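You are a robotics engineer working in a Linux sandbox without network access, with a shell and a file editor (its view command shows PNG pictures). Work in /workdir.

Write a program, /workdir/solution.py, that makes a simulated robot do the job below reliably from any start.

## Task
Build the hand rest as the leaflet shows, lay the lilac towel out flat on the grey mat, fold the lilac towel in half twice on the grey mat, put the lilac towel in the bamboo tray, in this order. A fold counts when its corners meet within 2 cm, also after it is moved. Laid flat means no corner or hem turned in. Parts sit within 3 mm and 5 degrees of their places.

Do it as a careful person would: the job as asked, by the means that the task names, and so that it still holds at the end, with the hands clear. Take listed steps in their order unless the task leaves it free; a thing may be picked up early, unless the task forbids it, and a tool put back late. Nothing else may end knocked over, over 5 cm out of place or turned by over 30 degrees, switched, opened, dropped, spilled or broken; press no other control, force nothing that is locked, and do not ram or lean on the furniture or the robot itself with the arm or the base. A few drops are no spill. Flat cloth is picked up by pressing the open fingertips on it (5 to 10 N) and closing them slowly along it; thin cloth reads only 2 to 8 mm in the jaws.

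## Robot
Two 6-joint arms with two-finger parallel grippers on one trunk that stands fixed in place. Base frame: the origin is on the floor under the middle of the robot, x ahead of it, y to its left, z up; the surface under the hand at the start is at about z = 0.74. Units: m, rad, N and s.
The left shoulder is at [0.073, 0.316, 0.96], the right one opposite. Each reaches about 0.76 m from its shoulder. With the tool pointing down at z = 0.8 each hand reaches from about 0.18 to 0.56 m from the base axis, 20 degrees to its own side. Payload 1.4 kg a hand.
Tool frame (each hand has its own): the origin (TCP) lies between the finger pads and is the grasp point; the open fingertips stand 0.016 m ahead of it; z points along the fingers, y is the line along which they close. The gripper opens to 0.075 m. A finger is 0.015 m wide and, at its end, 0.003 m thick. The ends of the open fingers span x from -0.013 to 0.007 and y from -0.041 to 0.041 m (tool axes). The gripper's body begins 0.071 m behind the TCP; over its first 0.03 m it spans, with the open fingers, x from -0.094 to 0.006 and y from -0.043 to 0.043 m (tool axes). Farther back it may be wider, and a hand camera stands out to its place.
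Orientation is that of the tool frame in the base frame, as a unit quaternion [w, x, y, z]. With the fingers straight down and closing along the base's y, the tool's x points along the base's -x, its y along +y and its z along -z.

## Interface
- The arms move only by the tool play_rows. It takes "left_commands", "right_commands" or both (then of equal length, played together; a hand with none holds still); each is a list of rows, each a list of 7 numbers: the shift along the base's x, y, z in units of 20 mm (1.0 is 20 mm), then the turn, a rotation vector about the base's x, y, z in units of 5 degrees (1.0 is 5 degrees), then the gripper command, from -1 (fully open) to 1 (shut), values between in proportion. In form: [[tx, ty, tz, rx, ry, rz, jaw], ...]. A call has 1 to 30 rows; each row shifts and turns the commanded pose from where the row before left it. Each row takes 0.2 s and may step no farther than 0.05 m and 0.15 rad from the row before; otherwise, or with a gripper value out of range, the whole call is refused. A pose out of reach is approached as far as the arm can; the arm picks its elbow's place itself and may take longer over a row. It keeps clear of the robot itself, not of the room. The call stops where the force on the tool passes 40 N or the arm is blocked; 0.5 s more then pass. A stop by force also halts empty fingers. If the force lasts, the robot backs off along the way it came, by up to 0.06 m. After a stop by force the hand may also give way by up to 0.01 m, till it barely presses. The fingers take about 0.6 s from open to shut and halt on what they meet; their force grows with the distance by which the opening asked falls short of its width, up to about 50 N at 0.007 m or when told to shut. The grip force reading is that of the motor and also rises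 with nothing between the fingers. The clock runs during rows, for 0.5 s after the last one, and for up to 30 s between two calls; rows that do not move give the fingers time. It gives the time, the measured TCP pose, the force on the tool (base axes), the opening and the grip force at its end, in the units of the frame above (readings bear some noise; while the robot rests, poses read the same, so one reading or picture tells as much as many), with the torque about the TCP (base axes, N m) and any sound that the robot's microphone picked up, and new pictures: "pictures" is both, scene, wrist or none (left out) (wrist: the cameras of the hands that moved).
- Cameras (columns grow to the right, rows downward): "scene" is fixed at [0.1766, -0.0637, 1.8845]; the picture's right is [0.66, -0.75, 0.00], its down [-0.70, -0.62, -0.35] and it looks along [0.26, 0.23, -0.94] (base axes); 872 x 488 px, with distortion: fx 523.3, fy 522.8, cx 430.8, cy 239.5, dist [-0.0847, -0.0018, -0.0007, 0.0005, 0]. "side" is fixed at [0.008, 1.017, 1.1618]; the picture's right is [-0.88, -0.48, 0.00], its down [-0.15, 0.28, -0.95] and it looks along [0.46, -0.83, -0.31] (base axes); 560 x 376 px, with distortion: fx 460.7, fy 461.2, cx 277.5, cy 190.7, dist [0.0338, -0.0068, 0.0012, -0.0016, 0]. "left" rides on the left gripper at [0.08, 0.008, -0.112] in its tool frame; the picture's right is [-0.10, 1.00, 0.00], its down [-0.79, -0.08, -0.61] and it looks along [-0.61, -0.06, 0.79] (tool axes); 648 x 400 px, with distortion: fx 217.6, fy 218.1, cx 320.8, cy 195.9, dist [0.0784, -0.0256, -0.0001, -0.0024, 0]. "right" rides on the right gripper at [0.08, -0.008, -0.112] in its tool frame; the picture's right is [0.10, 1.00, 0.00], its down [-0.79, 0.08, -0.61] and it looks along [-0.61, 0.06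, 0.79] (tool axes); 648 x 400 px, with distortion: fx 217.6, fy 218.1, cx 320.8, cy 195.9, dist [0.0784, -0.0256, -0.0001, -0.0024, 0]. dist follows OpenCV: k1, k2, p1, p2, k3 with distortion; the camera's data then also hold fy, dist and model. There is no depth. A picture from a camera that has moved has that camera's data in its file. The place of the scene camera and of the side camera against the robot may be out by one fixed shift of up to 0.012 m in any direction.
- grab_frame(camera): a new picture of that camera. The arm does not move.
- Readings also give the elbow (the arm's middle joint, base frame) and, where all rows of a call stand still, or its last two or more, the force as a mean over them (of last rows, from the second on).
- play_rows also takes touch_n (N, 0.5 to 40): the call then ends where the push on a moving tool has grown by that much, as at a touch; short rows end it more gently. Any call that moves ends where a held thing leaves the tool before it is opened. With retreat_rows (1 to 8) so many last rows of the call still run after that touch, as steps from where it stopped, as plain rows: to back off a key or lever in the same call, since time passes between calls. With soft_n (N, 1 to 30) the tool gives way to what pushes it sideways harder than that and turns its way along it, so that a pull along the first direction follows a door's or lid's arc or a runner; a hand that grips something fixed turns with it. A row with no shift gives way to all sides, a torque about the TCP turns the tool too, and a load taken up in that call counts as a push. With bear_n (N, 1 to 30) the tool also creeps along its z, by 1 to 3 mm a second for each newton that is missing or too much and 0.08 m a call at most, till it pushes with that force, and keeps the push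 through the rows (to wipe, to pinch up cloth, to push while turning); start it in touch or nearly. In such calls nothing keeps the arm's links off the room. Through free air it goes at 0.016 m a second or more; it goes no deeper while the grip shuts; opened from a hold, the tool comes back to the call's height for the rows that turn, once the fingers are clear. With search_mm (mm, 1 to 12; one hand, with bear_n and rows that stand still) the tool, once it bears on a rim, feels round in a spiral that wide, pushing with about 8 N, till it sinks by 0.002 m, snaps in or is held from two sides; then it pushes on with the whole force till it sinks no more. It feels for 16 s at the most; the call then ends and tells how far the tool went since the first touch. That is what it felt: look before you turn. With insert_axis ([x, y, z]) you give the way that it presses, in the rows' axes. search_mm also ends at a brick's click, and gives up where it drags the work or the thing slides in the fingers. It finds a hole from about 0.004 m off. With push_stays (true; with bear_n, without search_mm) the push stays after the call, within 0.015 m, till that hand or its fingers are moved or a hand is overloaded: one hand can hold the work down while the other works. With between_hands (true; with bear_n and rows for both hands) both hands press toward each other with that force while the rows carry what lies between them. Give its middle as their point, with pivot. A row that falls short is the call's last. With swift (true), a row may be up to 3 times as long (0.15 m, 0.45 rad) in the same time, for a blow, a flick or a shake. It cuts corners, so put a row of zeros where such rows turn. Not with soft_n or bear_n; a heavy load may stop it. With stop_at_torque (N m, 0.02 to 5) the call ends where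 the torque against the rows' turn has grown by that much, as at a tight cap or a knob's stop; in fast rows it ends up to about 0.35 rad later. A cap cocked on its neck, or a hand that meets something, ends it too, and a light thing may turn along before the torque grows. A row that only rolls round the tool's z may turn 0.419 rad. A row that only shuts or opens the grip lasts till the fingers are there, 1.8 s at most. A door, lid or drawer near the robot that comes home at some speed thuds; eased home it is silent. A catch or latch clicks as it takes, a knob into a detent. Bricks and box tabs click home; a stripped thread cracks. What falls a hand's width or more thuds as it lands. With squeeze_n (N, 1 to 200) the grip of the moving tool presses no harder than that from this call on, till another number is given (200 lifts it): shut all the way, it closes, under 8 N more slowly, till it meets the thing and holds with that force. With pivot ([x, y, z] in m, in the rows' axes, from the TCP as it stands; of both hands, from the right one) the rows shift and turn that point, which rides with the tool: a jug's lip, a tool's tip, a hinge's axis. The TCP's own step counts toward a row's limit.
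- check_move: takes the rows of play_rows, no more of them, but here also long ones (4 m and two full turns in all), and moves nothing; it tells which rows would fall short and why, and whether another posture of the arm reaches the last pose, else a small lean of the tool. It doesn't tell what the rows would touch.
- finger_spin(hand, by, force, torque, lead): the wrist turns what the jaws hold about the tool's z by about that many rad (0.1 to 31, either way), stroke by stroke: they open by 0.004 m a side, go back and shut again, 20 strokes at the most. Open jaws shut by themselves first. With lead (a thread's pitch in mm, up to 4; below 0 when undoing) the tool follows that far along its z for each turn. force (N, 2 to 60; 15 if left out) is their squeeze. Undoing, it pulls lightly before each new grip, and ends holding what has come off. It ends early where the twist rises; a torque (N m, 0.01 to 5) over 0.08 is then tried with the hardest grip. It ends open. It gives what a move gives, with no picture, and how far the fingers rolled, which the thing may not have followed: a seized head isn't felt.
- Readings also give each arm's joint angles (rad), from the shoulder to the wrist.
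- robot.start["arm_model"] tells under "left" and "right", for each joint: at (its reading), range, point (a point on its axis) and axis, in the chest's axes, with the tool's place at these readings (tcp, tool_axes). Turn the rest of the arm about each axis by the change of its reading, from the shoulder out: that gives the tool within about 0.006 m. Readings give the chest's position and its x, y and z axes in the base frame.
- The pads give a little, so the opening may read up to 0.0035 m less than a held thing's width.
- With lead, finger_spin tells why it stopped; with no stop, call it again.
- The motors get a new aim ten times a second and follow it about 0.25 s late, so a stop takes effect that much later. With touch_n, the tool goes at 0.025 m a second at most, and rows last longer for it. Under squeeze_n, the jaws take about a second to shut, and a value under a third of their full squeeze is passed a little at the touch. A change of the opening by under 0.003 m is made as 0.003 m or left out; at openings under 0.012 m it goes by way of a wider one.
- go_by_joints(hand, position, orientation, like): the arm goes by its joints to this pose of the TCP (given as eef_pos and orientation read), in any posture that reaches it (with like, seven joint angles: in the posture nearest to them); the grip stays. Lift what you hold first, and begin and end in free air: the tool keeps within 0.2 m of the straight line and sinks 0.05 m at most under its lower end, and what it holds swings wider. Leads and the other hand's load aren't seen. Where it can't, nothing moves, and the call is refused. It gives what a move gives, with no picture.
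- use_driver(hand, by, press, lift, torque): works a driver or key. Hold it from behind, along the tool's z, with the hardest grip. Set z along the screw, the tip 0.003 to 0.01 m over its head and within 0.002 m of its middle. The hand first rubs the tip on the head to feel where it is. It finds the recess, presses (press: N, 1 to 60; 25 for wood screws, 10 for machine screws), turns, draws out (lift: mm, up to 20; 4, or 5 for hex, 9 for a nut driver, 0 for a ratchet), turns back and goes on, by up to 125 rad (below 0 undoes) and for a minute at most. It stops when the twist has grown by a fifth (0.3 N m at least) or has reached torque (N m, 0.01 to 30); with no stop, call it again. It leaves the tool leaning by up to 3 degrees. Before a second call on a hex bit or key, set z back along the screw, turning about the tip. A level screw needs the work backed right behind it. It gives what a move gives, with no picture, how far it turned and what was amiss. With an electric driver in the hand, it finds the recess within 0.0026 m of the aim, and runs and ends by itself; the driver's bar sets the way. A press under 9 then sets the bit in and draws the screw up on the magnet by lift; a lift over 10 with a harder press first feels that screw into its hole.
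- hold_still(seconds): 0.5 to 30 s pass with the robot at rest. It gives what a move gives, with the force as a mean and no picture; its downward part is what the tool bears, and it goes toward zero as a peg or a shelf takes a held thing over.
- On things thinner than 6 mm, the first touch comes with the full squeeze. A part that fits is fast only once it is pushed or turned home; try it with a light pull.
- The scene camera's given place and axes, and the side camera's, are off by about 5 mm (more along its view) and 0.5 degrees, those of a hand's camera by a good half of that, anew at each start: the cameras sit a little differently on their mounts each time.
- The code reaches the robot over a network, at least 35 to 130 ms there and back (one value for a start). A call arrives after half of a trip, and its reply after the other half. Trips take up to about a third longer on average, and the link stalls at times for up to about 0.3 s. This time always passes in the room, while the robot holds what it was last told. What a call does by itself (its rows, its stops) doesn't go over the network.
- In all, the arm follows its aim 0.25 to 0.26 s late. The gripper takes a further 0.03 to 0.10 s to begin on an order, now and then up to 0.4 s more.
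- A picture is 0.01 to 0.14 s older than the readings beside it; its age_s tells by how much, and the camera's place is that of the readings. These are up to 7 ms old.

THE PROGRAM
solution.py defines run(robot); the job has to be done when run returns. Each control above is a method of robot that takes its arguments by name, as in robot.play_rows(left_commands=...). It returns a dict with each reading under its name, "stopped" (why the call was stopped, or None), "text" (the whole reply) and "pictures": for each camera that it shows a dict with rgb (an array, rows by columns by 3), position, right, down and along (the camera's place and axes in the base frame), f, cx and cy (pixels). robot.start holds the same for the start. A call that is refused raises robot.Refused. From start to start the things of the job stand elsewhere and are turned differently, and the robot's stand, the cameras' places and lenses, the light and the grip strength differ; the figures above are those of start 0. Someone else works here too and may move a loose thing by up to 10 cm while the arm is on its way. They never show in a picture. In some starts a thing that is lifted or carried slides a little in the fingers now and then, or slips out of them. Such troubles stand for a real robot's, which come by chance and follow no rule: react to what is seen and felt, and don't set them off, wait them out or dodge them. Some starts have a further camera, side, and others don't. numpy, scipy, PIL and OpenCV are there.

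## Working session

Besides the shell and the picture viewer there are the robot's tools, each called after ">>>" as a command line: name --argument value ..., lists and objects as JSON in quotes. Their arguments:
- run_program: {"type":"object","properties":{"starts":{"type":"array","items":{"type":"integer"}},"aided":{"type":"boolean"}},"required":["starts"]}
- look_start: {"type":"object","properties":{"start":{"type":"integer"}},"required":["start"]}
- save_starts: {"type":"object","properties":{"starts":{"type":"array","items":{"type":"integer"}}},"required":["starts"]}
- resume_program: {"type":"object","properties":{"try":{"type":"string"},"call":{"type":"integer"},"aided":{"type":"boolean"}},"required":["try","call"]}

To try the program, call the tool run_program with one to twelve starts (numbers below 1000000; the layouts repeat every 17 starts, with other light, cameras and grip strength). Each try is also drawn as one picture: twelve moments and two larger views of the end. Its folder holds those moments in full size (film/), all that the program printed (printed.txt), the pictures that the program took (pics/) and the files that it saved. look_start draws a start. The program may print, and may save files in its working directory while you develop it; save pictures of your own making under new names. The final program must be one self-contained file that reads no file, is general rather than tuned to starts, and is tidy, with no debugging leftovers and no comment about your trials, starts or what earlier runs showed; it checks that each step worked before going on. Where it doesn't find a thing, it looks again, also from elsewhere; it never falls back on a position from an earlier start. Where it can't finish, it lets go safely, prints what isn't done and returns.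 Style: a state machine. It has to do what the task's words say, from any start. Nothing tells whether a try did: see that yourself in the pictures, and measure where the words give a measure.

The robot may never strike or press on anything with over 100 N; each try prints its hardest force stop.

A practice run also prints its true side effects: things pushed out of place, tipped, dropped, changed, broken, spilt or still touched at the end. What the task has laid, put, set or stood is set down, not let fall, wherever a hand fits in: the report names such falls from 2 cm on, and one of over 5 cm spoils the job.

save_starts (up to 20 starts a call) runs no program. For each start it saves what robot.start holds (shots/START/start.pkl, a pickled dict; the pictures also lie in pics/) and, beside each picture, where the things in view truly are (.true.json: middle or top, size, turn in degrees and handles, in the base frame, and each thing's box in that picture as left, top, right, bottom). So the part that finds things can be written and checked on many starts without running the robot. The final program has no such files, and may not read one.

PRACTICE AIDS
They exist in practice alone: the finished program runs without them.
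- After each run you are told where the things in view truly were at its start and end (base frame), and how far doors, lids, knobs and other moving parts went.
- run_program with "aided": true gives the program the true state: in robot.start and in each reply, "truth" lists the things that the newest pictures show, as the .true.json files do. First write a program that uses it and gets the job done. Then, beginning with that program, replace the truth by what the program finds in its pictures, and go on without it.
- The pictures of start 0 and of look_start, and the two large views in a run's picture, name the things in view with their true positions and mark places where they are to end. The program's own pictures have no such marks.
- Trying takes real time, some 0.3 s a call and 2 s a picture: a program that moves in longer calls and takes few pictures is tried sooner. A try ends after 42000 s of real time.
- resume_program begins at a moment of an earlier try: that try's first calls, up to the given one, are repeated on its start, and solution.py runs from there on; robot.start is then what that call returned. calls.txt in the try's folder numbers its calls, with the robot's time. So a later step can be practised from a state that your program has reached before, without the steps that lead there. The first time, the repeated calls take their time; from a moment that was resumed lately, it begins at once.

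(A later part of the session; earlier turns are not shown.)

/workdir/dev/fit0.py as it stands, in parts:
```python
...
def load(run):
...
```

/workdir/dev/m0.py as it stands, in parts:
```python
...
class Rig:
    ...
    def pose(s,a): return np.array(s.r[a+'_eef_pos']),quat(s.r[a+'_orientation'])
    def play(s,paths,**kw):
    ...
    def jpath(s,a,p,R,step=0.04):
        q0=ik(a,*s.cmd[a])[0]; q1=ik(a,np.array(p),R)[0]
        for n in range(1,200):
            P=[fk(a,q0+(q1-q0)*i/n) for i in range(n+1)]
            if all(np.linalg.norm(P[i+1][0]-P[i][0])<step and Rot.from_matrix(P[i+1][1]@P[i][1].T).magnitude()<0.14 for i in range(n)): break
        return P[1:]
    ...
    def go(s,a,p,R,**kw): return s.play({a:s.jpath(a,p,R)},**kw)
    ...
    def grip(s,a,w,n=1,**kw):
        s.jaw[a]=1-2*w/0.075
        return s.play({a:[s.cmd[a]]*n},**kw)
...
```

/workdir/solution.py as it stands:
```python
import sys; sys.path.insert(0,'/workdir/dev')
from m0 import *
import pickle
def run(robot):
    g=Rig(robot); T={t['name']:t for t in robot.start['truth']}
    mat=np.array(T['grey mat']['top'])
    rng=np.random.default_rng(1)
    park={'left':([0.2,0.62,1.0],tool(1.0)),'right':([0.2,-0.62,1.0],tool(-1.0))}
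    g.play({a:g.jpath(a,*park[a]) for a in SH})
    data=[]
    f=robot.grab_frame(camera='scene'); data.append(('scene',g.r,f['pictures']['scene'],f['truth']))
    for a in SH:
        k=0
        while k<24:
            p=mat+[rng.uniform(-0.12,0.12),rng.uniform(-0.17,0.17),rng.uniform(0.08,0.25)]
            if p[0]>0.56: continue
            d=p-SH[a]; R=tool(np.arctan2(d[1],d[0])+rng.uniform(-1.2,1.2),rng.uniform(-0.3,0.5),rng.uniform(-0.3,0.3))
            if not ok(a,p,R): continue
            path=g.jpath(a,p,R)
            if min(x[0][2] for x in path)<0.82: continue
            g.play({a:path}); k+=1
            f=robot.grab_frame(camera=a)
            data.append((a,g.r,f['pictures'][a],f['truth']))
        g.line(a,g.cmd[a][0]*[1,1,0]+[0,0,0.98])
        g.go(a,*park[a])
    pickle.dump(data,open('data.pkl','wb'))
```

View /workdir/my/a.png

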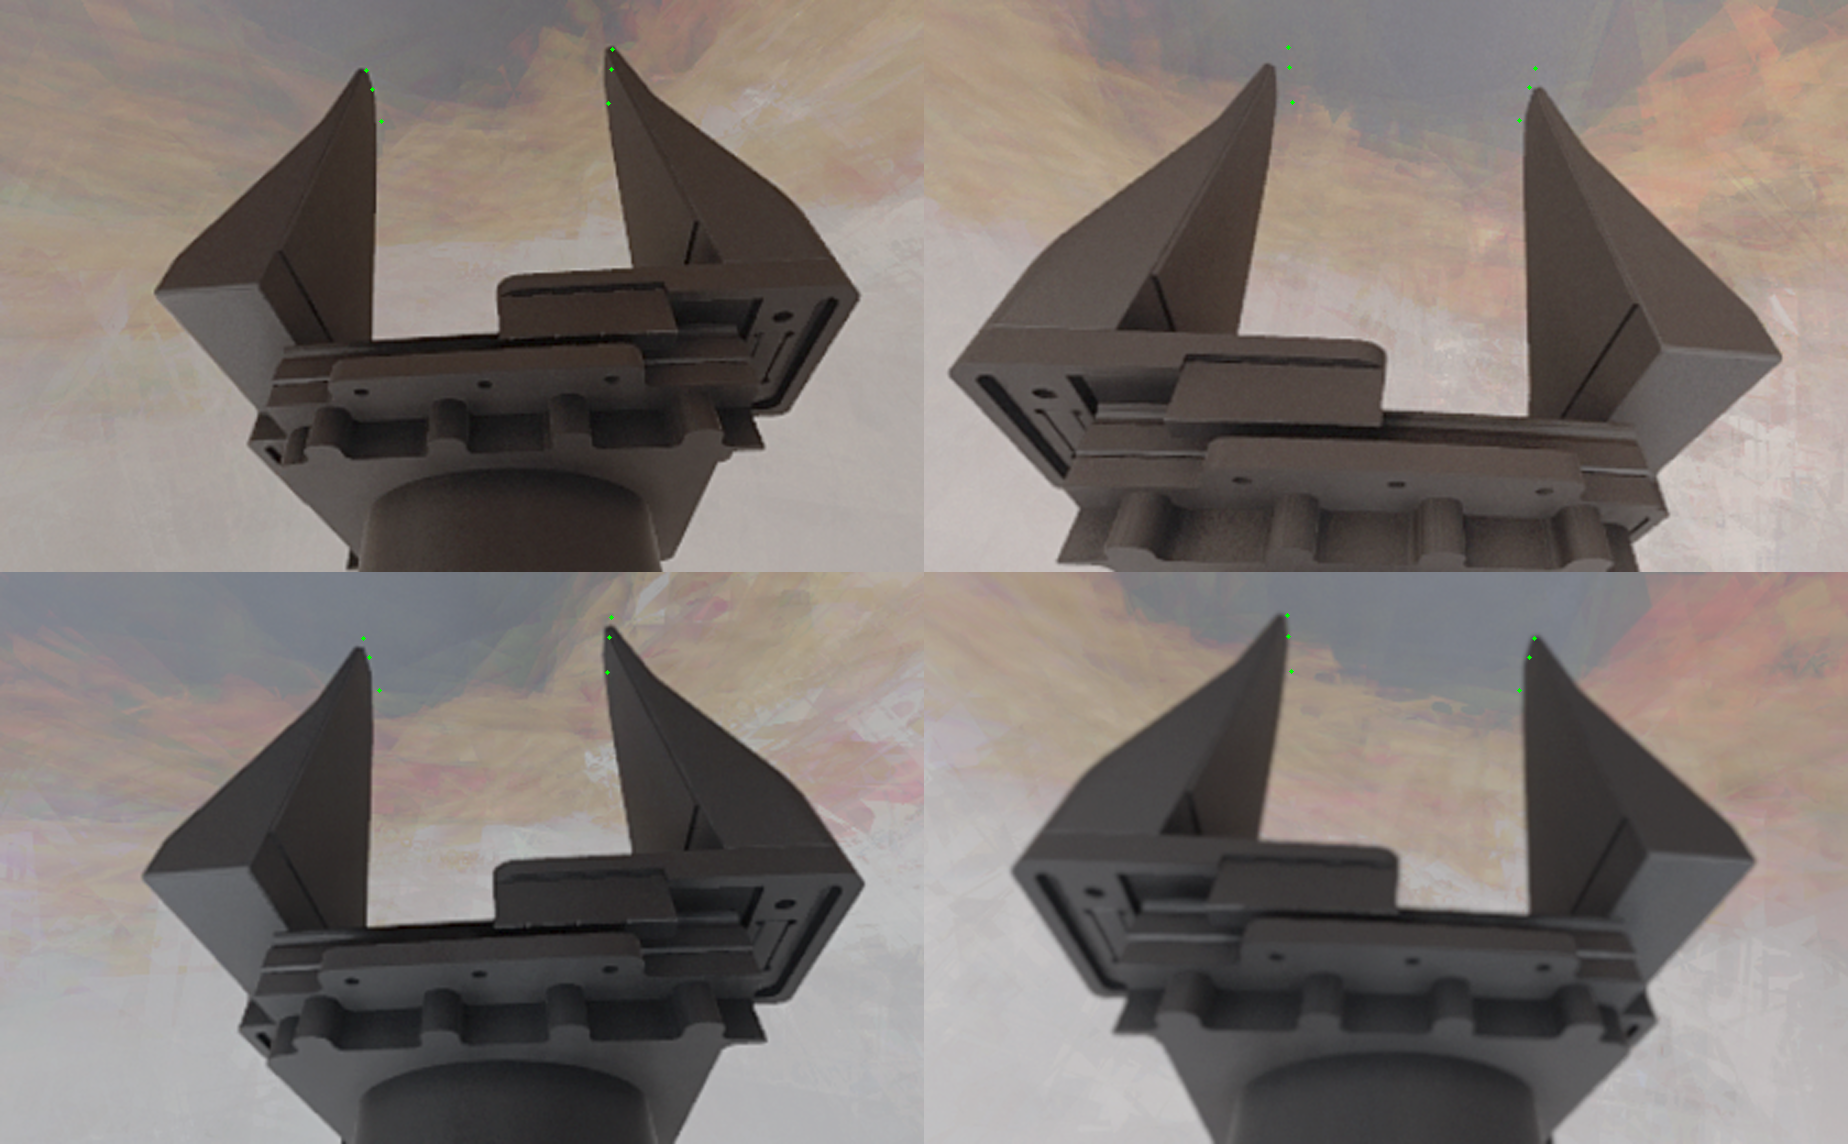

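```bash
cd /workdir
cat > build.sh <<'EOF'
#!/bin/bash
cd /workdir
python3 - "$@" <<'PY'
import sys,glob
parts=[open(f).read().strip('\n') for f in sorted(glob.glob('src/*.py'))]
open('lib.py','w').write('\n\n\n'.join(parts)+'\n')
parts+=[open(f).read().strip('\n') for f in sys.argv[1:]]
open('solution.py','w').write('\n\n\n'.join(parts)+'\n')
PY
python3 -m py_compile solution.py && wc -l solution.py
EOF
chmod +x build.sh
cat > src/00_head.py <<'EOF'
"""Builds the hand rest, spreads the towel on the mat, folds it twice and lays it in the tray."""

import itertools

import cv2
import numpy as np
from scipy import ndimage
from scipy.optimize import least_squares
from scipy.spatial.transform import Rotation

# Sizes of the things (m).
TABLE_Z = 0.740
MAT_Z = 0.741
MAT_SIZE = (0.400, 0.380)

# The robot (m, rad).
SIDES = ("left", "right")
SIGN = {"left": 1.0, "right": -1.0}
SHOULDER = {side: np.array([0.06, 0.3 * SIGN[side], 0.96]) for side in SIDES}
SHOULDER_OFFSET, UPPER_ARM, FOREARM, FOREARM_BEND, WRIST = 0.02, 0.264, 0.2523, 0.2402, 0.0741
WRIST_TO_TCP = np.array([0.0442, 0.0, 0.1662])
JOINT_LOW = np.array([-2.5, -1.53, 0.04, -1.535, -1.53, -2.055])
JOINT_HIGH = np.array([2.5, 2.05, 3.05, 1.535, 1.53, 2.055])
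OPEN = 0.075
TIP = 0.016
X, Y, UP = np.eye(3)


class Trouble(Exception):
    """A step did not work out."""
EOF
cat > src/10_geom.py <<'EOF'
# ---------------------------------------------------------------------------------------------
# Geometry and kinematics
# ---------------------------------------------------------------------------------------------

def norm(v):
    return float(np.linalg.norm(v))


def unit(v):
    v = np.asarray(v, float)
    return v / np.maximum(np.linalg.norm(v, axis=-1, keepdims=True), 1e-12)


def wrap(angle, period=2 * np.pi):
    return (angle + period / 2) % period - period / 2


def heading(v):
    return float(np.arctan2(v[1], v[0]))


def bearing(angle):
    return np.array([np.cos(angle), np.sin(angle), 0.0])


def at_height(point, z):
    return np.array([point[0], point[1], z])


def turn(vector):
    """The rotation matrix of a rotation vector."""
    return cv2.Rodrigues(np.asarray(vector, float))[0]


def turn_between(start, end):
    """The rotation vector, in base axes, that takes one orientation to another."""
    return Rotation.from_matrix(end @ start.T).as_rotvec()


def tool_axes(yaw, tilt=0.0, toward=None):
    """Fingers down with the camera looking along yaw, then leant by tilt in the heading toward."""
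    toward = yaw if toward is None else toward
    return turn(-tilt * bearing(toward + np.pi / 2)) @ turn(yaw * UP) @ turn(np.pi * Y)


def arm_frames(side, q):
    """A point on each joint's axis, the axes, and the tool's orientation."""
    base = turn(q[0] * UP)
    shoulder = SHOULDER[side] + SHOULDER_OFFSET * base[:, 0]
    elbow = shoulder + UPPER_ARM * base @ turn(q[1] * Y)[:, 2]
    pitch = elbow + FOREARM * base @ turn((q[1] + q[2] - FOREARM_BEND) * Y)[:, 2]
    hand = base @ turn((q[1] + q[2] + q[3]) * Y)
    wrist = pitch + WRIST * hand[:, 2]
    axes = hand @ turn(q[4] * X) @ turn(q[5] * UP)
    points = np.array([SHOULDER[side], shoulder, elbow, pitch, wrist, wrist])
    return points, np.array([UP, base[:, 1], base[:, 1], base[:, 1], hand[:, 0], axes[:, 2]]), axes


def forward(side, q):
    points, _, axes = arm_frames(side, q)
    return points[5] + axes @ WRIST_TO_TCP, axes


def inverse(side, position, axes):
    """The joint angles for a tool pose, and the span from the shoulder to the wrist."""
    wrist = position - axes @ WRIST_TO_TCP - SHOULDER[side]
    base = heading(wrist)
    back = turn(-base * UP)
    wrist, local = back @ wrist, back @ axes
    swing = -np.arcsin(np.clip(local[1, 2], -1, 1))
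    pitch = np.arctan2(local[0, 2], local[2, 2]) % (2 * np.pi)
    rest = (turn(pitch * Y) @ turn(swing * X)).T @ local
    out = wrist[0] - WRIST * np.sin(pitch) - SHOULDER_OFFSET
    high = wrist[2] - WRIST * np.cos(pitch)
    span = np.hypot(out, high)
    bend = np.arccos(np.clip((span ** 2 - UPPER_ARM ** 2 - FOREARM ** 2) / (2 * UPPER_ARM * FOREARM), -1, 1))
    lift = np.arctan2(out, high) - np.arctan2(FOREARM * np.sin(bend), UPPER_ARM + FOREARM * np.cos(bend))
    elbow = bend + FOREARM_BEND
    return np.array([base, lift, elbow, pitch - lift - elbow, swing, heading(rest[:, 0])]), span


def reachable(side, position, axes, margin=0.1):
    q, span = inverse(side, position, axes)
    return bool(span < 0.503 and np.all(q > JOINT_LOW + margin) and np.all(q < JOINT_HIGH - margin))


def azimuth(side, point):
    return heading(np.asarray(point)[:2] - SHOULDER[side][:2])


def least_tilt(side, points, yaw, most=0.75, least=0.0):
    """The most upright tool orientation of this yaw that reaches all the points, or None."""
    points = np.atleast_2d(points)
    toward = azimuth(side, points.mean(0))
    for tilt in np.arange(least, most + 1e-6, 0.025):
        axes = tool_axes(yaw, tilt, toward)
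        if all(reachable(side, p, axes) for p in points):
            return axes
    return None


def gravity_torques(side, q):
    """Roughly what the arm's own weight loads each joint with (N m)."""
    points, axes, tool = arm_frames(side, q)
    masses = np.array([0.0, 1.2, 1.0, 0.45, 0.4, 0.7])
    centres = (points + np.roll(points, -1, 0)) / 2
    centres[5] = points[5] + 0.07 * tool[:, 2]
    moments = [(masses[j:, None] * (centres[j:] - points[j])).sum(0) for j in range(6)]
    return (np.cross(moments, -9.81 * UP) * axes).sum(1)


def rectangle(size, step):
    """Points round a centred rectangle, and their outward normals."""
    points, normals = [], []
    for axis, sign in itertools.product((0, 1), (1, -1)):
        normal, along, length = sign * np.eye(3)[axis], np.eye(3)[1 - axis], size[1 - axis]
        count = max(2, round(length / step))
        for t in (np.arange(count) + 0.5) / count - 0.5:
            points.append(normal * size[axis] / 2 + along * t * length)
            normals.append(normal)
    return np.array(points), np.array(normals)


def placed(points, pose):
    """Points of a thing's own frame in the base frame; pose is x, y, z and yaw."""
    return np.asarray(points) @ turn(pose[3] * UP).T + pose[:3]
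EOF
cat > dev/cal_data.py <<'EOF'
import sys; sys.path.insert(0,'/workdir/dev')
import m0, pickle
VIEWS=[(-0.08,0.10,0.24,0,-0.3),(-0.08,-0.05,0.12,-0.9,0),(-0.12,0.0,0.20,-1.4,-0.2),(0.05,0.12,0.12,0,0.1),(0.05,0.0,0.14,0.3,0.45),(-0.05,0.05,0.12,1.0,0),(0.0,0.15,0.20,1.4,-0.1),(-0.05,0.15,0.11,-0.4,-0.3)]
def run(robot):
    g=m0.Rig(robot); T={t['name']:t for t in robot.start['truth']}
    mat=np.array(T['grey mat']['top'])
    park={a:([0.13,0.58*SIGN[a],0.98],tool_axes(1.3*SIGN[a])) for a in SIDES}
    g.play({a:g.jpath(a,*park[a]) for a in SIDES})
    data=[]
    f=robot.grab_frame(camera='scene'); data.append(('scene',g.r,f['pictures']['scene'],f['truth']))
    for a in SIDES:
        s=SIGN[a]
        for dx,dy,dz,yaw,tilt in VIEWS:
            p=mat+[dx,s*dy,dz]
            R=least_tilt(a,p,azimuth(a,p)+s*yaw,least=tilt)
            if R is None: print('unreach',a,p); continue
            g.go(a,p,R)
            f=robot.grab_frame(camera=a)
            data.append((a,g.r,f['pictures'][a],f['truth']))
        g.go(a,*park[a])
    if mat[0]<0.45:
      for a in SIDES:
        p=np.array([0.42,0.45*SIGN[a],0.95]); g.go(a,p,least_tilt(a,p,0.3*SIGN[a],least=0.4))
        for w in (0.075,0.04,0.0):
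            g.grip(a,w)
            f=robot.grab_frame(camera=a)
            data.append((a+'_jaw',g.r,f['pictures'][a],f['truth']))
    pickle.dump(data,open('data.pkl','wb'))
EOF
./build.sh dev/cal_data.py
```

```text
188 solution.py
```

>>> run_program --starts '[0,1,2,3,5,6,8,9,10,11,15,16]' --aided true

```text
start 0: the program ran to its end; ended at 68 s after 50 calls; force stops 0; side effects: none; picture: runs/004_start0/film.png
truly, at the start (base frame, m): hand rest foot middle [0.501, 0.342, 0.75], turned -159.0 degrees; wrist cushion middle [0.499, 0.481, 0.76], turned -3.0 degrees; gold post middle [0.276, 0.423, 0.772], turned 84.0 degrees; gold post middle [0.305, 0.332, 0.772], turned -16.0 degrees; gold post middle [0.288, 0.472, 0.772], turned -135.0 degrees; lilac towel middle [0.339, -0.218, 0.76], its own corners [[0.403, -0.126, 0.743], [0.368, -0.259, 0.743], [0.385, -0.331, 0.743], [0.221, -0.157, 0.749]], 36% lying open; grey mat top [0.412, 0.1, 0.741], turned -90.0 degrees; tray top [0.577, -0.23, 0.745], turned -90.0 degrees; bamboo tray middle [0.577, -0.23, 0.752], turned -90.0 degrees
truly, at the end (base frame, m): hand rest foot middle [0.501, 0.342, 0.75], turned -159.0 degrees; wrist cushion middle [0.499, 0.481, 0.76], turned -3.0 degrees; gold post middle [0.276, 0.423, 0.772], turned 84.0 degrees; gold post middle [0.305, 0.332, 0.772], turned -16.0 degrees; gold post middle [0.288, 0.472, 0.772], turned -135.0 degrees; lilac towel middle [0.339, -0.218, 0.76], its own corners [[0.403, -0.126, 0.743], [0.368, -0.259, 0.743], [0.385, -0.331, 0.743], [0.221, -0.157, 0.749]], 36% lying open; grey mat top [0.412, 0.1, 0.741], turned -90.0 degrees; tray top [0.577, -0.23, 0.745], turned -90.0 degrees; bamboo tray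 middle [0.577, -0.23, 0.752], turned -90.0 degrees; leaflet middle [0.764, 0.412, 0.873], turned -90.0 degrees

start 1: the program ran to its end; ended at 54 s after 36 calls; force stops 0; side effects: none; picture: runs/004_start1/film.png
truly, at the start (base frame, m): hand rest foot middle [0.505, 0.261, 0.75], turned -171.0 degrees; wrist cushion middle [0.525, 0.435, 0.76], turned 7.0 degrees; gold post middle [0.376, 0.37, 0.772], turned -170.0 degrees; gold post middle [0.597, 0.348, 0.772], turned 2.0 degrees; gold post middle [0.32, 0.334, 0.772], turned 140.0 degrees; lilac towel middle [0.421, -0.288, 0.761], its own corners [[0.495, -0.207, 0.743], [0.45, -0.32, 0.742], [0.476, -0.394, 0.754], [0.302, -0.215, 0.749]], 32% lying open; grey mat top [0.512, 0.05, 0.741], turned -90.0 degrees; tray top [0.677, -0.28, 0.745], turned -90.0 degrees
truly, at the end (base frame, m): hand rest foot middle [0.505, 0.261, 0.75], turned -171.0 degrees; wrist cushion middle [0.525, 0.435, 0.76], turned 7.0 degrees; gold post middle [0.376, 0.37, 0.772], turned -170.0 degrees; gold post middle [0.597, 0.348, 0.772], turned 2.0 degrees; gold post middle [0.32, 0.334, 0.772], turned 140.0 degrees; lilac towel middle [0.421, -0.288, 0.761], its own corners [[0.495, -0.207, 0.743], [0.45, -0.32, 0.742], [0.476, -0.394, 0.754], [0.302, -0.215, 0.749]], 32% lying open; grey mat top [0.512, 0.05, 0.741], turned -90.0 degrees; tray top [0.677, -0.28, 0.745], turned -90.0 degrees

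start 2: the program ran to its end; ended at 52 s after 36 calls; force stops 0; side effects: none; picture: runs/004_start2/film.png
truly, at the start (base frame, m): hand rest foot middle [0.381, 0.238, 0.749], turned 84.0 degrees; wrist cushion middle [0.63, 0.198, 0.76], turned 3.0 degrees; gold post middle [0.485, 0.31, 0.772], turned -2.0 degrees; gold post middle [0.636, 0.278, 0.772], turned -178.0 degrees; gold post middle [0.346, 0.414, 0.772], turned -141.0 degrees; lilac towel middle [0.43, -0.365, 0.759], its own corners [[0.523, -0.297, 0.743], [0.468, -0.412, 0.743], [0.462, -0.482, 0.745], [0.324, -0.272, 0.749]], 36% lying open; grey mat top [0.512, -0.05, 0.741], turned -90.0 degrees; tray top [0.677, -0.38, 0.745], turned -90.0 degrees
truly, at the end (base frame, m): hand rest foot middle [0.381, 0.238, 0.749], turned 84.0 degrees; wrist cushion middle [0.63, 0.198, 0.76], turned 3.0 degrees; gold post middle [0.485, 0.31, 0.772], turned -2.0 degrees; gold post middle [0.636, 0.278, 0.772], turned -178.0 degrees; gold post middle [0.346, 0.414, 0.772], turned -141.0 degrees; lilac towel middle [0.43, -0.365, 0.759], its own corners [[0.523, -0.297, 0.743], [0.468, -0.412, 0.743], [0.462, -0.482, 0.745], [0.324, -0.272, 0.749]], 36% lying open; grey mat top [0.512, -0.05, 0.741], turned -90.0 degrees; tray top [0.677, -0.38, 0.745], turned -90.0 degrees

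start 3: the program ran to its end; ended at 56 s after 34 calls; force stops 0; side effects: none; picture: runs/004_start3/film.png
truly, at the start (base frame, m): hand rest foot middle [0.641, 0.435, 0.749], turned 78.0 degrees; wrist cushion middle [0.494, 0.513, 0.76], turned 64.0 degrees; gold post middle [0.383, 0.397, 0.772], turned -6.0 degrees; gold post middle [0.342, 0.414, 0.772], turned 12.0 degrees; gold post middle [0.388, 0.564, 0.772], turned -144.0 degrees; lilac towel middle [0.442, -0.239, 0.759], its own corners [[0.511, -0.144, 0.743], [0.48, -0.274, 0.743], [0.515, -0.323, 0.746], [0.297, -0.2, 0.75]], 35% lying open; grey mat top [0.512, 0.1, 0.741], turned -90.0 degrees; tray top [0.677, -0.23, 0.745], turned -90.0 degrees
truly, at the end (base frame, m): hand rest foot middle [0.641, 0.435, 0.749], turned 78.0 degrees; wrist cushion middle [0.494, 0.513, 0.76], turned 64.0 degrees; gold post middle [0.383, 0.397, 0.772], turned -6.0 degrees; gold post middle [0.342, 0.414, 0.772], turned 12.0 degrees; gold post middle [0.388, 0.564, 0.772], turned -144.0 degrees; lilac towel middle [0.442, -0.239, 0.759], its own corners [[0.511, -0.144, 0.743], [0.48, -0.274, 0.743], [0.515, -0.323, 0.746], [0.297, -0.2, 0.75]], 35% lying open; grey mat top [0.512, 0.1, 0.741], turned -90.0 degrees; tray top [0.677, -0.23, 0.745], turned -90.0 degrees
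unreach right [0.562 0.1   0.881]

start 5: the program ran to its end; ended at 52 s after 36 calls; force stops 0; side effects: none; picture: runs/004_start5/film.png
truly, at the start (base frame, m): hand rest foot middle [0.508, 0.223, 0.75], turned -34.0 degrees; wrist cushion middle [0.545, 0.417, 0.76], turned 38.0 degrees; gold post middle [0.297, 0.236, 0.772], turned -71.0 degrees; gold post middle [0.324, 0.344, 0.772], turned -22.0 degrees; gold post middle [0.38, 0.306, 0.772], turned 90.0 degrees; lilac towel middle [0.369, -0.29, 0.759], its own corners [[0.456, -0.215, 0.743], [0.41, -0.335, 0.743], [0.414, -0.399, 0.747], [0.248, -0.214, 0.748]], 35% lying open; grey mat top [0.462, 0.0, 0.741], turned -90.0 degrees; tray top [0.627, -0.33, 0.745], turned -90.0 degrees; bamboo tray middle [0.627, -0.33, 0.752], turned -90.0 degrees
truly, at the end (base frame, m): hand rest foot middle [0.508, 0.223, 0.75], turned -34.0 degrees; wrist cushion middle [0.545, 0.417, 0.76], turned 38.0 degrees; gold post middle [0.297, 0.236, 0.772], turned -71.0 degrees; gold post middle [0.324, 0.344, 0.772], turned -22.0 degrees; gold post middle [0.38, 0.306, 0.772], turned 90.0 degrees; lilac towel middle [0.369, -0.29, 0.759], its own corners [[0.456, -0.215, 0.743], [0.41, -0.335, 0.743], [0.414, -0.399, 0.747], [0.248, -0.214, 0.748]], 35% lying open; grey mat top [0.462, 0.0, 0.741], turned -90.0 degrees; tray top [0.627, -0.33, 0.745], turned -90.0 degrees

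start 6: the program ran to its end; ended at 56 s after 36 calls; force stops 0; side effects: none; picture: runs/004_start6/film.png
truly, at the start (base frame, m): hand rest foot middle [0.553, 0.252, 0.75], turned 123.0 degrees; wrist cushion middle [0.565, 0.485, 0.76], turned 18.0 degrees; gold post middle [0.395, 0.343, 0.772], turned 165.0 degrees; gold post middle [0.336, 0.367, 0.772], turned -79.0 degrees; gold post middle [0.376, 0.445, 0.772], turned 54.0 degrees; lilac towel middle [0.381, -0.246, 0.76], its own corners [[0.458, -0.172, 0.744], [0.412, -0.275, 0.742], [0.43, -0.348, 0.749], [0.272, -0.162, 0.749]], 32% lying open; grey mat top [0.462, 0.05, 0.741], turned -90.0 degrees; tray top [0.627, -0.28, 0.745], turned -90.0 degrees
truly, at the end (base frame, m): hand rest foot middle [0.553, 0.252, 0.75], turned 123.0 degrees; wrist cushion middle [0.565, 0.485, 0.76], turned 18.0 degrees; gold post middle [0.395, 0.343, 0.772], turned 165.0 degrees; gold post middle [0.336, 0.367, 0.772], turned -79.0 degrees; gold post middle [0.376, 0.445, 0.772], turned 54.0 degrees; lilac towel middle [0.381, -0.246, 0.76], its own corners [[0.458, -0.172, 0.744], [0.412, -0.275, 0.742], [0.43, -0.348, 0.749], [0.272, -0.162, 0.749]], 32% lying open; grey mat top [0.462, 0.05, 0.741], turned -90.0 degrees; tray top [0.627, -0.28, 0.745], turned -90.0 degrees

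start 8: the program ran to its end; ended at 53 s after 36 calls; force stops 0; side effects: none; picture: runs/004_start8/film.png
truly, at the start (base frame, m): hand rest foot middle [0.546, 0.151, 0.75], turned -97.0 degrees; wrist cushion middle [0.565, 0.325, 0.76], turned 173.0 degrees; gold post middle [0.353, 0.402, 0.772], turned -68.0 degrees; gold post middle [0.61, 0.404, 0.772], turned 33.0 degrees; gold post middle [0.43, 0.191, 0.772], turned 13.0 degrees; lilac towel middle [0.386, -0.367, 0.76], its own corners [[0.453, -0.279, 0.743], [0.421, -0.407, 0.743], [0.447, -0.472, 0.743], [0.269, -0.305, 0.749]], 33% lying open; grey mat top [0.462, -0.05, 0.741], turned -90.0 degrees; tray top [0.627, -0.38, 0.745], turned -90.0 degrees
truly, at the end (base frame, m): hand rest foot middle [0.546, 0.151, 0.75], turned -97.0 degrees; wrist cushion middle [0.565, 0.325, 0.76], turned 173.0 degrees; gold post middle [0.353, 0.402, 0.772], turned -68.0 degrees; gold post middle [0.61, 0.404, 0.772], turned 33.0 degrees; gold post middle [0.43, 0.191, 0.772], turned 13.0 degrees; lilac towel middle [0.386, -0.367, 0.76], its own corners [[0.453, -0.279, 0.743], [0.421, -0.407, 0.743], [0.447, -0.472, 0.743], [0.269, -0.305, 0.749]], 33% lying open; grey mat top [0.462, -0.05, 0.741], turned -90.0 degrees; tray top [0.627, -0.38, 0.745], turned -90.0 degrees

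start 9: the program ran to its end; ended at 62 s after 50 calls; force stops 0; side effects: none; picture: runs/004_start9/film.png
truly, at the start (base frame, m): hand rest foot middle [0.358, 0.209, 0.75], turned -142.0 degrees; wrist cushion middle [0.518, 0.466, 0.76], turned -54.0 degrees; gold post middle [0.486, 0.254, 0.772], turned 67.0 degrees; gold post middle [0.331, 0.426, 0.772], turned -113.0 degrees; gold post middle [0.549, 0.217, 0.772], turned 18.0 degrees; lilac towel middle [0.331, -0.374, 0.76], its own corners [[0.396, -0.282, 0.743], [0.375, -0.415, 0.742], [0.401, -0.467, 0.744], [0.184, -0.339, 0.748]], 37% lying open; grey mat top [0.412, 0.0, 0.741], turned -90.0 degrees; tray top [0.577, -0.33, 0.745], turned -90.0 degrees
truly, at the end (base frame, m): hand rest foot middle [0.358, 0.209, 0.75], turned -142.0 degrees; wrist cushion middle [0.518, 0.466, 0.76], turned -54.0 degrees; gold post middle [0.486, 0.254, 0.772], turned 67.0 degrees; gold post middle [0.331, 0.426, 0.772], turned -113.0 degrees; gold post middle [0.549, 0.217, 0.772], turned 18.0 degrees; lilac towel middle [0.331, -0.374, 0.76], its own corners [[0.396, -0.282, 0.743], [0.375, -0.415, 0.742], [0.401, -0.467, 0.744], [0.184, -0.339, 0.748]], 37% lying open; grey mat top [0.412, 0.0, 0.741], turned -90.0 degrees; tray top [0.577, -0.33, 0.745], turned -90.0 degrees; bamboo tray middle [0.577, -0.33, 0.752], turned -90.0 degrees; leaflet middle [0.759, 0.191, 0.873], turned -83.0 degrees

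start 10: the program ran to its end; ended at 64 s after 50 calls; force stops 0; side effects: none; picture: runs/004_start10/film.png
truly, at the start (base frame, m): hand rest foot middle [0.406, 0.179, 0.75], turned -71.0 degrees; wrist cushion middle [0.452, 0.402, 0.76], turned 105.0 degrees; gold post middle [0.28, 0.196, 0.772], turned -83.0 degrees; gold post middle [0.315, 0.314, 0.772], turned 177.0 degrees; gold post middle [0.269, 0.285, 0.772], turned -50.0 degrees; lilac towel middle [0.335, -0.423, 0.76], its own corners [[0.387, -0.315, 0.743], [0.398, -0.442, 0.743], [0.424, -0.491, 0.746], [0.201, -0.398, 0.749]], 32% lying open; grey mat top [0.412, -0.05, 0.741], turned -90.0 degrees; tray top [0.577, -0.38, 0.745], turned -90.0 degrees
truly, at the end (base frame, m): hand rest foot middle [0.406, 0.179, 0.75], turned -71.0 degrees; wrist cushion middle [0.452, 0.402, 0.76], turned 105.0 degrees; gold post middle [0.28, 0.196, 0.772], turned -83.0 degrees; gold post middle [0.315, 0.314, 0.772], turned 177.0 degrees; gold post middle [0.269, 0.285, 0.772], turned -50.0 degrees; lilac towel middle [0.335, -0.423, 0.76], its own corners [[0.387, -0.315, 0.743], [0.398, -0.442, 0.743], [0.424, -0.491, 0.746], [0.201, -0.398, 0.749]], 32% lying open; grey mat top [0.412, -0.05, 0.741], turned -90.0 degrees; tray top [0.577, -0.38, 0.745], turned -90.0 degrees; bamboo tray middle [0.577, -0.38, 0.752], turned -90.0 degrees

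start 11: the program ran to its end; ended at 54 s after 36 calls; force stops 0; side effects: none; picture: runs/004_start11/film.png
truly, at the start (base frame, m): hand rest foot middle [0.565, 0.281, 0.749], turned -134.0 degrees; wrist cushion middle [0.539, 0.493, 0.76], turned -172.0 degrees; gold post middle [0.302, 0.44, 0.772], turned 109.0 degrees; gold post middle [0.278, 0.315, 0.772], turned -21.0 degrees; gold post middle [0.349, 0.235, 0.772], turned 127.0 degrees; lilac towel middle [0.4, -0.357, 0.761], its own corners [[0.476, -0.276, 0.743], [0.438, -0.402, 0.743], [0.459, -0.46, 0.752], [0.271, -0.292, 0.747]], 33% lying open; grey mat top [0.462, 0.0, 0.741], turned -90.0 degrees; tray top [0.627, -0.33, 0.745], turned -90.0 degrees
truly, at the end (base frame, m): hand rest foot middle [0.565, 0.281, 0.749], turned -134.0 degrees; wrist cushion middle [0.539, 0.493, 0.76], turned -172.0 degrees; gold post middle [0.302, 0.44, 0.772], turned 109.0 degrees; gold post middle [0.278, 0.315, 0.772], turned -21.0 degrees; gold post middle [0.349, 0.235, 0.772], turned 127.0 degrees; lilac towel middle [0.4, -0.357, 0.761], its own corners [[0.476, -0.276, 0.743], [0.438, -0.402, 0.743], [0.459, -0.46, 0.752], [0.271, -0.292, 0.747]], 33% lying open; grey mat top [0.462, 0.0, 0.741], turned -90.0 degrees; tray top [0.627, -0.33, 0.745], turned -90.0 degrees

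start 15: the program ran to its end; ended at 57 s after 34 calls; force stops 0; side effects: none; picture: runs/004_start15/film.png
truly, at the start (base frame, m): hand rest foot middle [0.577, 0.367, 0.75], turned 45.0 degrees; wrist cushion middle [0.411, 0.507, 0.76], turned 1.0 degrees; gold post middle [0.421, 0.426, 0.772], turned -106.0 degrees; gold post middle [0.339, 0.568, 0.772], turned 125.0 degrees; gold post middle [0.347, 0.389, 0.772], turned -55.0 degrees; lilac towel middle [0.451, -0.23, 0.761], its own corners [[0.549, -0.17, 0.743], [0.489, -0.274, 0.743], [0.484, -0.34, 0.75], [0.357, -0.132, 0.75]], 30% lying open; grey mat top [0.512, 0.15, 0.741], turned -90.0 degrees; tray top [0.677, -0.18, 0.745], turned -90.0 degrees
truly, at the end (base frame, m): hand rest foot middle [0.577, 0.367, 0.75], turned 45.0 degrees; wrist cushion middle [0.411, 0.507, 0.76], turned 1.0 degrees; gold post middle [0.421, 0.426, 0.772], turned -106.0 degrees; gold post middle [0.339, 0.568, 0.772], turned 125.0 degrees; gold post middle [0.347, 0.389, 0.772], turned -55.0 degrees; lilac towel middle [0.451, -0.23, 0.761], its own corners [[0.549, -0.17, 0.743], [0.489, -0.274, 0.743], [0.484, -0.34, 0.75], [0.357, -0.132, 0.75]], 30% lying open; grey mat top [0.512, 0.15, 0.741], turned -90.0 degrees; tray top [0.677, -0.18, 0.745], turned -90.0 degrees
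unreach right [0.562 0.15  0.881]

start 16: the program ran to its end; ended at 54 s after 36 calls; force stops 0; side effects: none; picture: runs/004_start16/film.png
truly, at the start (base frame, m): hand rest foot middle [0.55, 0.405, 0.749], turned -6.0 degrees; wrist cushion middle [0.522, 0.624, 0.76], turned -84.0 degrees; gold post middle [0.317, 0.486, 0.772], turned 125.0 degrees; gold post middle [0.415, 0.543, 0.772], turned -125.0 degrees; gold post middle [0.361, 0.43, 0.772], turned -21.0 degrees; lilac towel middle [0.385, -0.184, 0.76], its own corners [[0.463, -0.1, 0.743], [0.417, -0.221, 0.742], [0.448, -0.274, 0.746], [0.255, -0.127, 0.749]], 34% lying open; grey mat top [0.462, 0.15, 0.741], turned -90.0 degrees; tray top [0.627, -0.18, 0.745], turned -90.0 degrees
truly, at the end (base frame, m): hand rest foot middle [0.55, 0.405, 0.749], turned -6.0 degrees; wrist cushion middle [0.522, 0.624, 0.76], turned -84.0 degrees; gold post middle [0.317, 0.486, 0.772], turned 125.0 degrees; gold post middle [0.415, 0.543, 0.772], turned -125.0 degrees; gold post middle [0.361, 0.43, 0.772], turned -21.0 degrees; lilac towel middle [0.385, -0.184, 0.76], its own corners [[0.463, -0.1, 0.743], [0.417, -0.221, 0.742], [0.448, -0.274, 0.746], [0.255, -0.127, 0.749]], 34% lying open; grey mat top [0.462, 0.15, 0.741], turned -90.0 degrees; tray top [0.627, -0.18, 0.745], turned -90.0 degrees
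```

```bash
cd /workdir; python3 -c "
import sys; sys.path.insert(0,'dev')
from cam0 import *
import pickle
D=pickle.load(open('runs/004_start0/data.pkl','rb'))
J=[d for d in D if d[0].endswith('jaw')]
print([d[1][d[0][:-4]+'_width'] for d in J])
ims=[(255*(d[2]['rgb'][:,:,::-1]/255)**0.6).astype(np.uint8) for d in J]
D=pickle.load(open('runs/003_start7/data.pkl','rb'))
m=np.percentile(np.array([d[2]['rgb'] for d in D if d[0]=='left']),70,axis=0)
im=cv2.resize((255*(m[150:330,150:510,::-1]/255)**0.6).astype(np.uint8),None,fx=5.4,fy=5.4,interpolation=cv2.INTER_CUBIC)
for x in range(160,510,20):
    cv2.putText(im,str(x),(int((x-150+.5)*5.4),15),0,0.5,(0,0,255))
    for y in range(160,330,20):
        cv2.circle(im,(int((x-150+.5)*5.4),int((y-150+.5)*5.4)),2,(0,0,255),-1); cv2.putText(im,str(y),(0,int((y-150+.5)*5.4)),0,0.5,(0,0,255))
cv2.imwrite('my/a.png',np.vstack([np.hstack(ims[:3]),im]))
"
```

```text
[0.0749, 0.0399, 0.0, 0.0749, 0.0399, 0.0]
```

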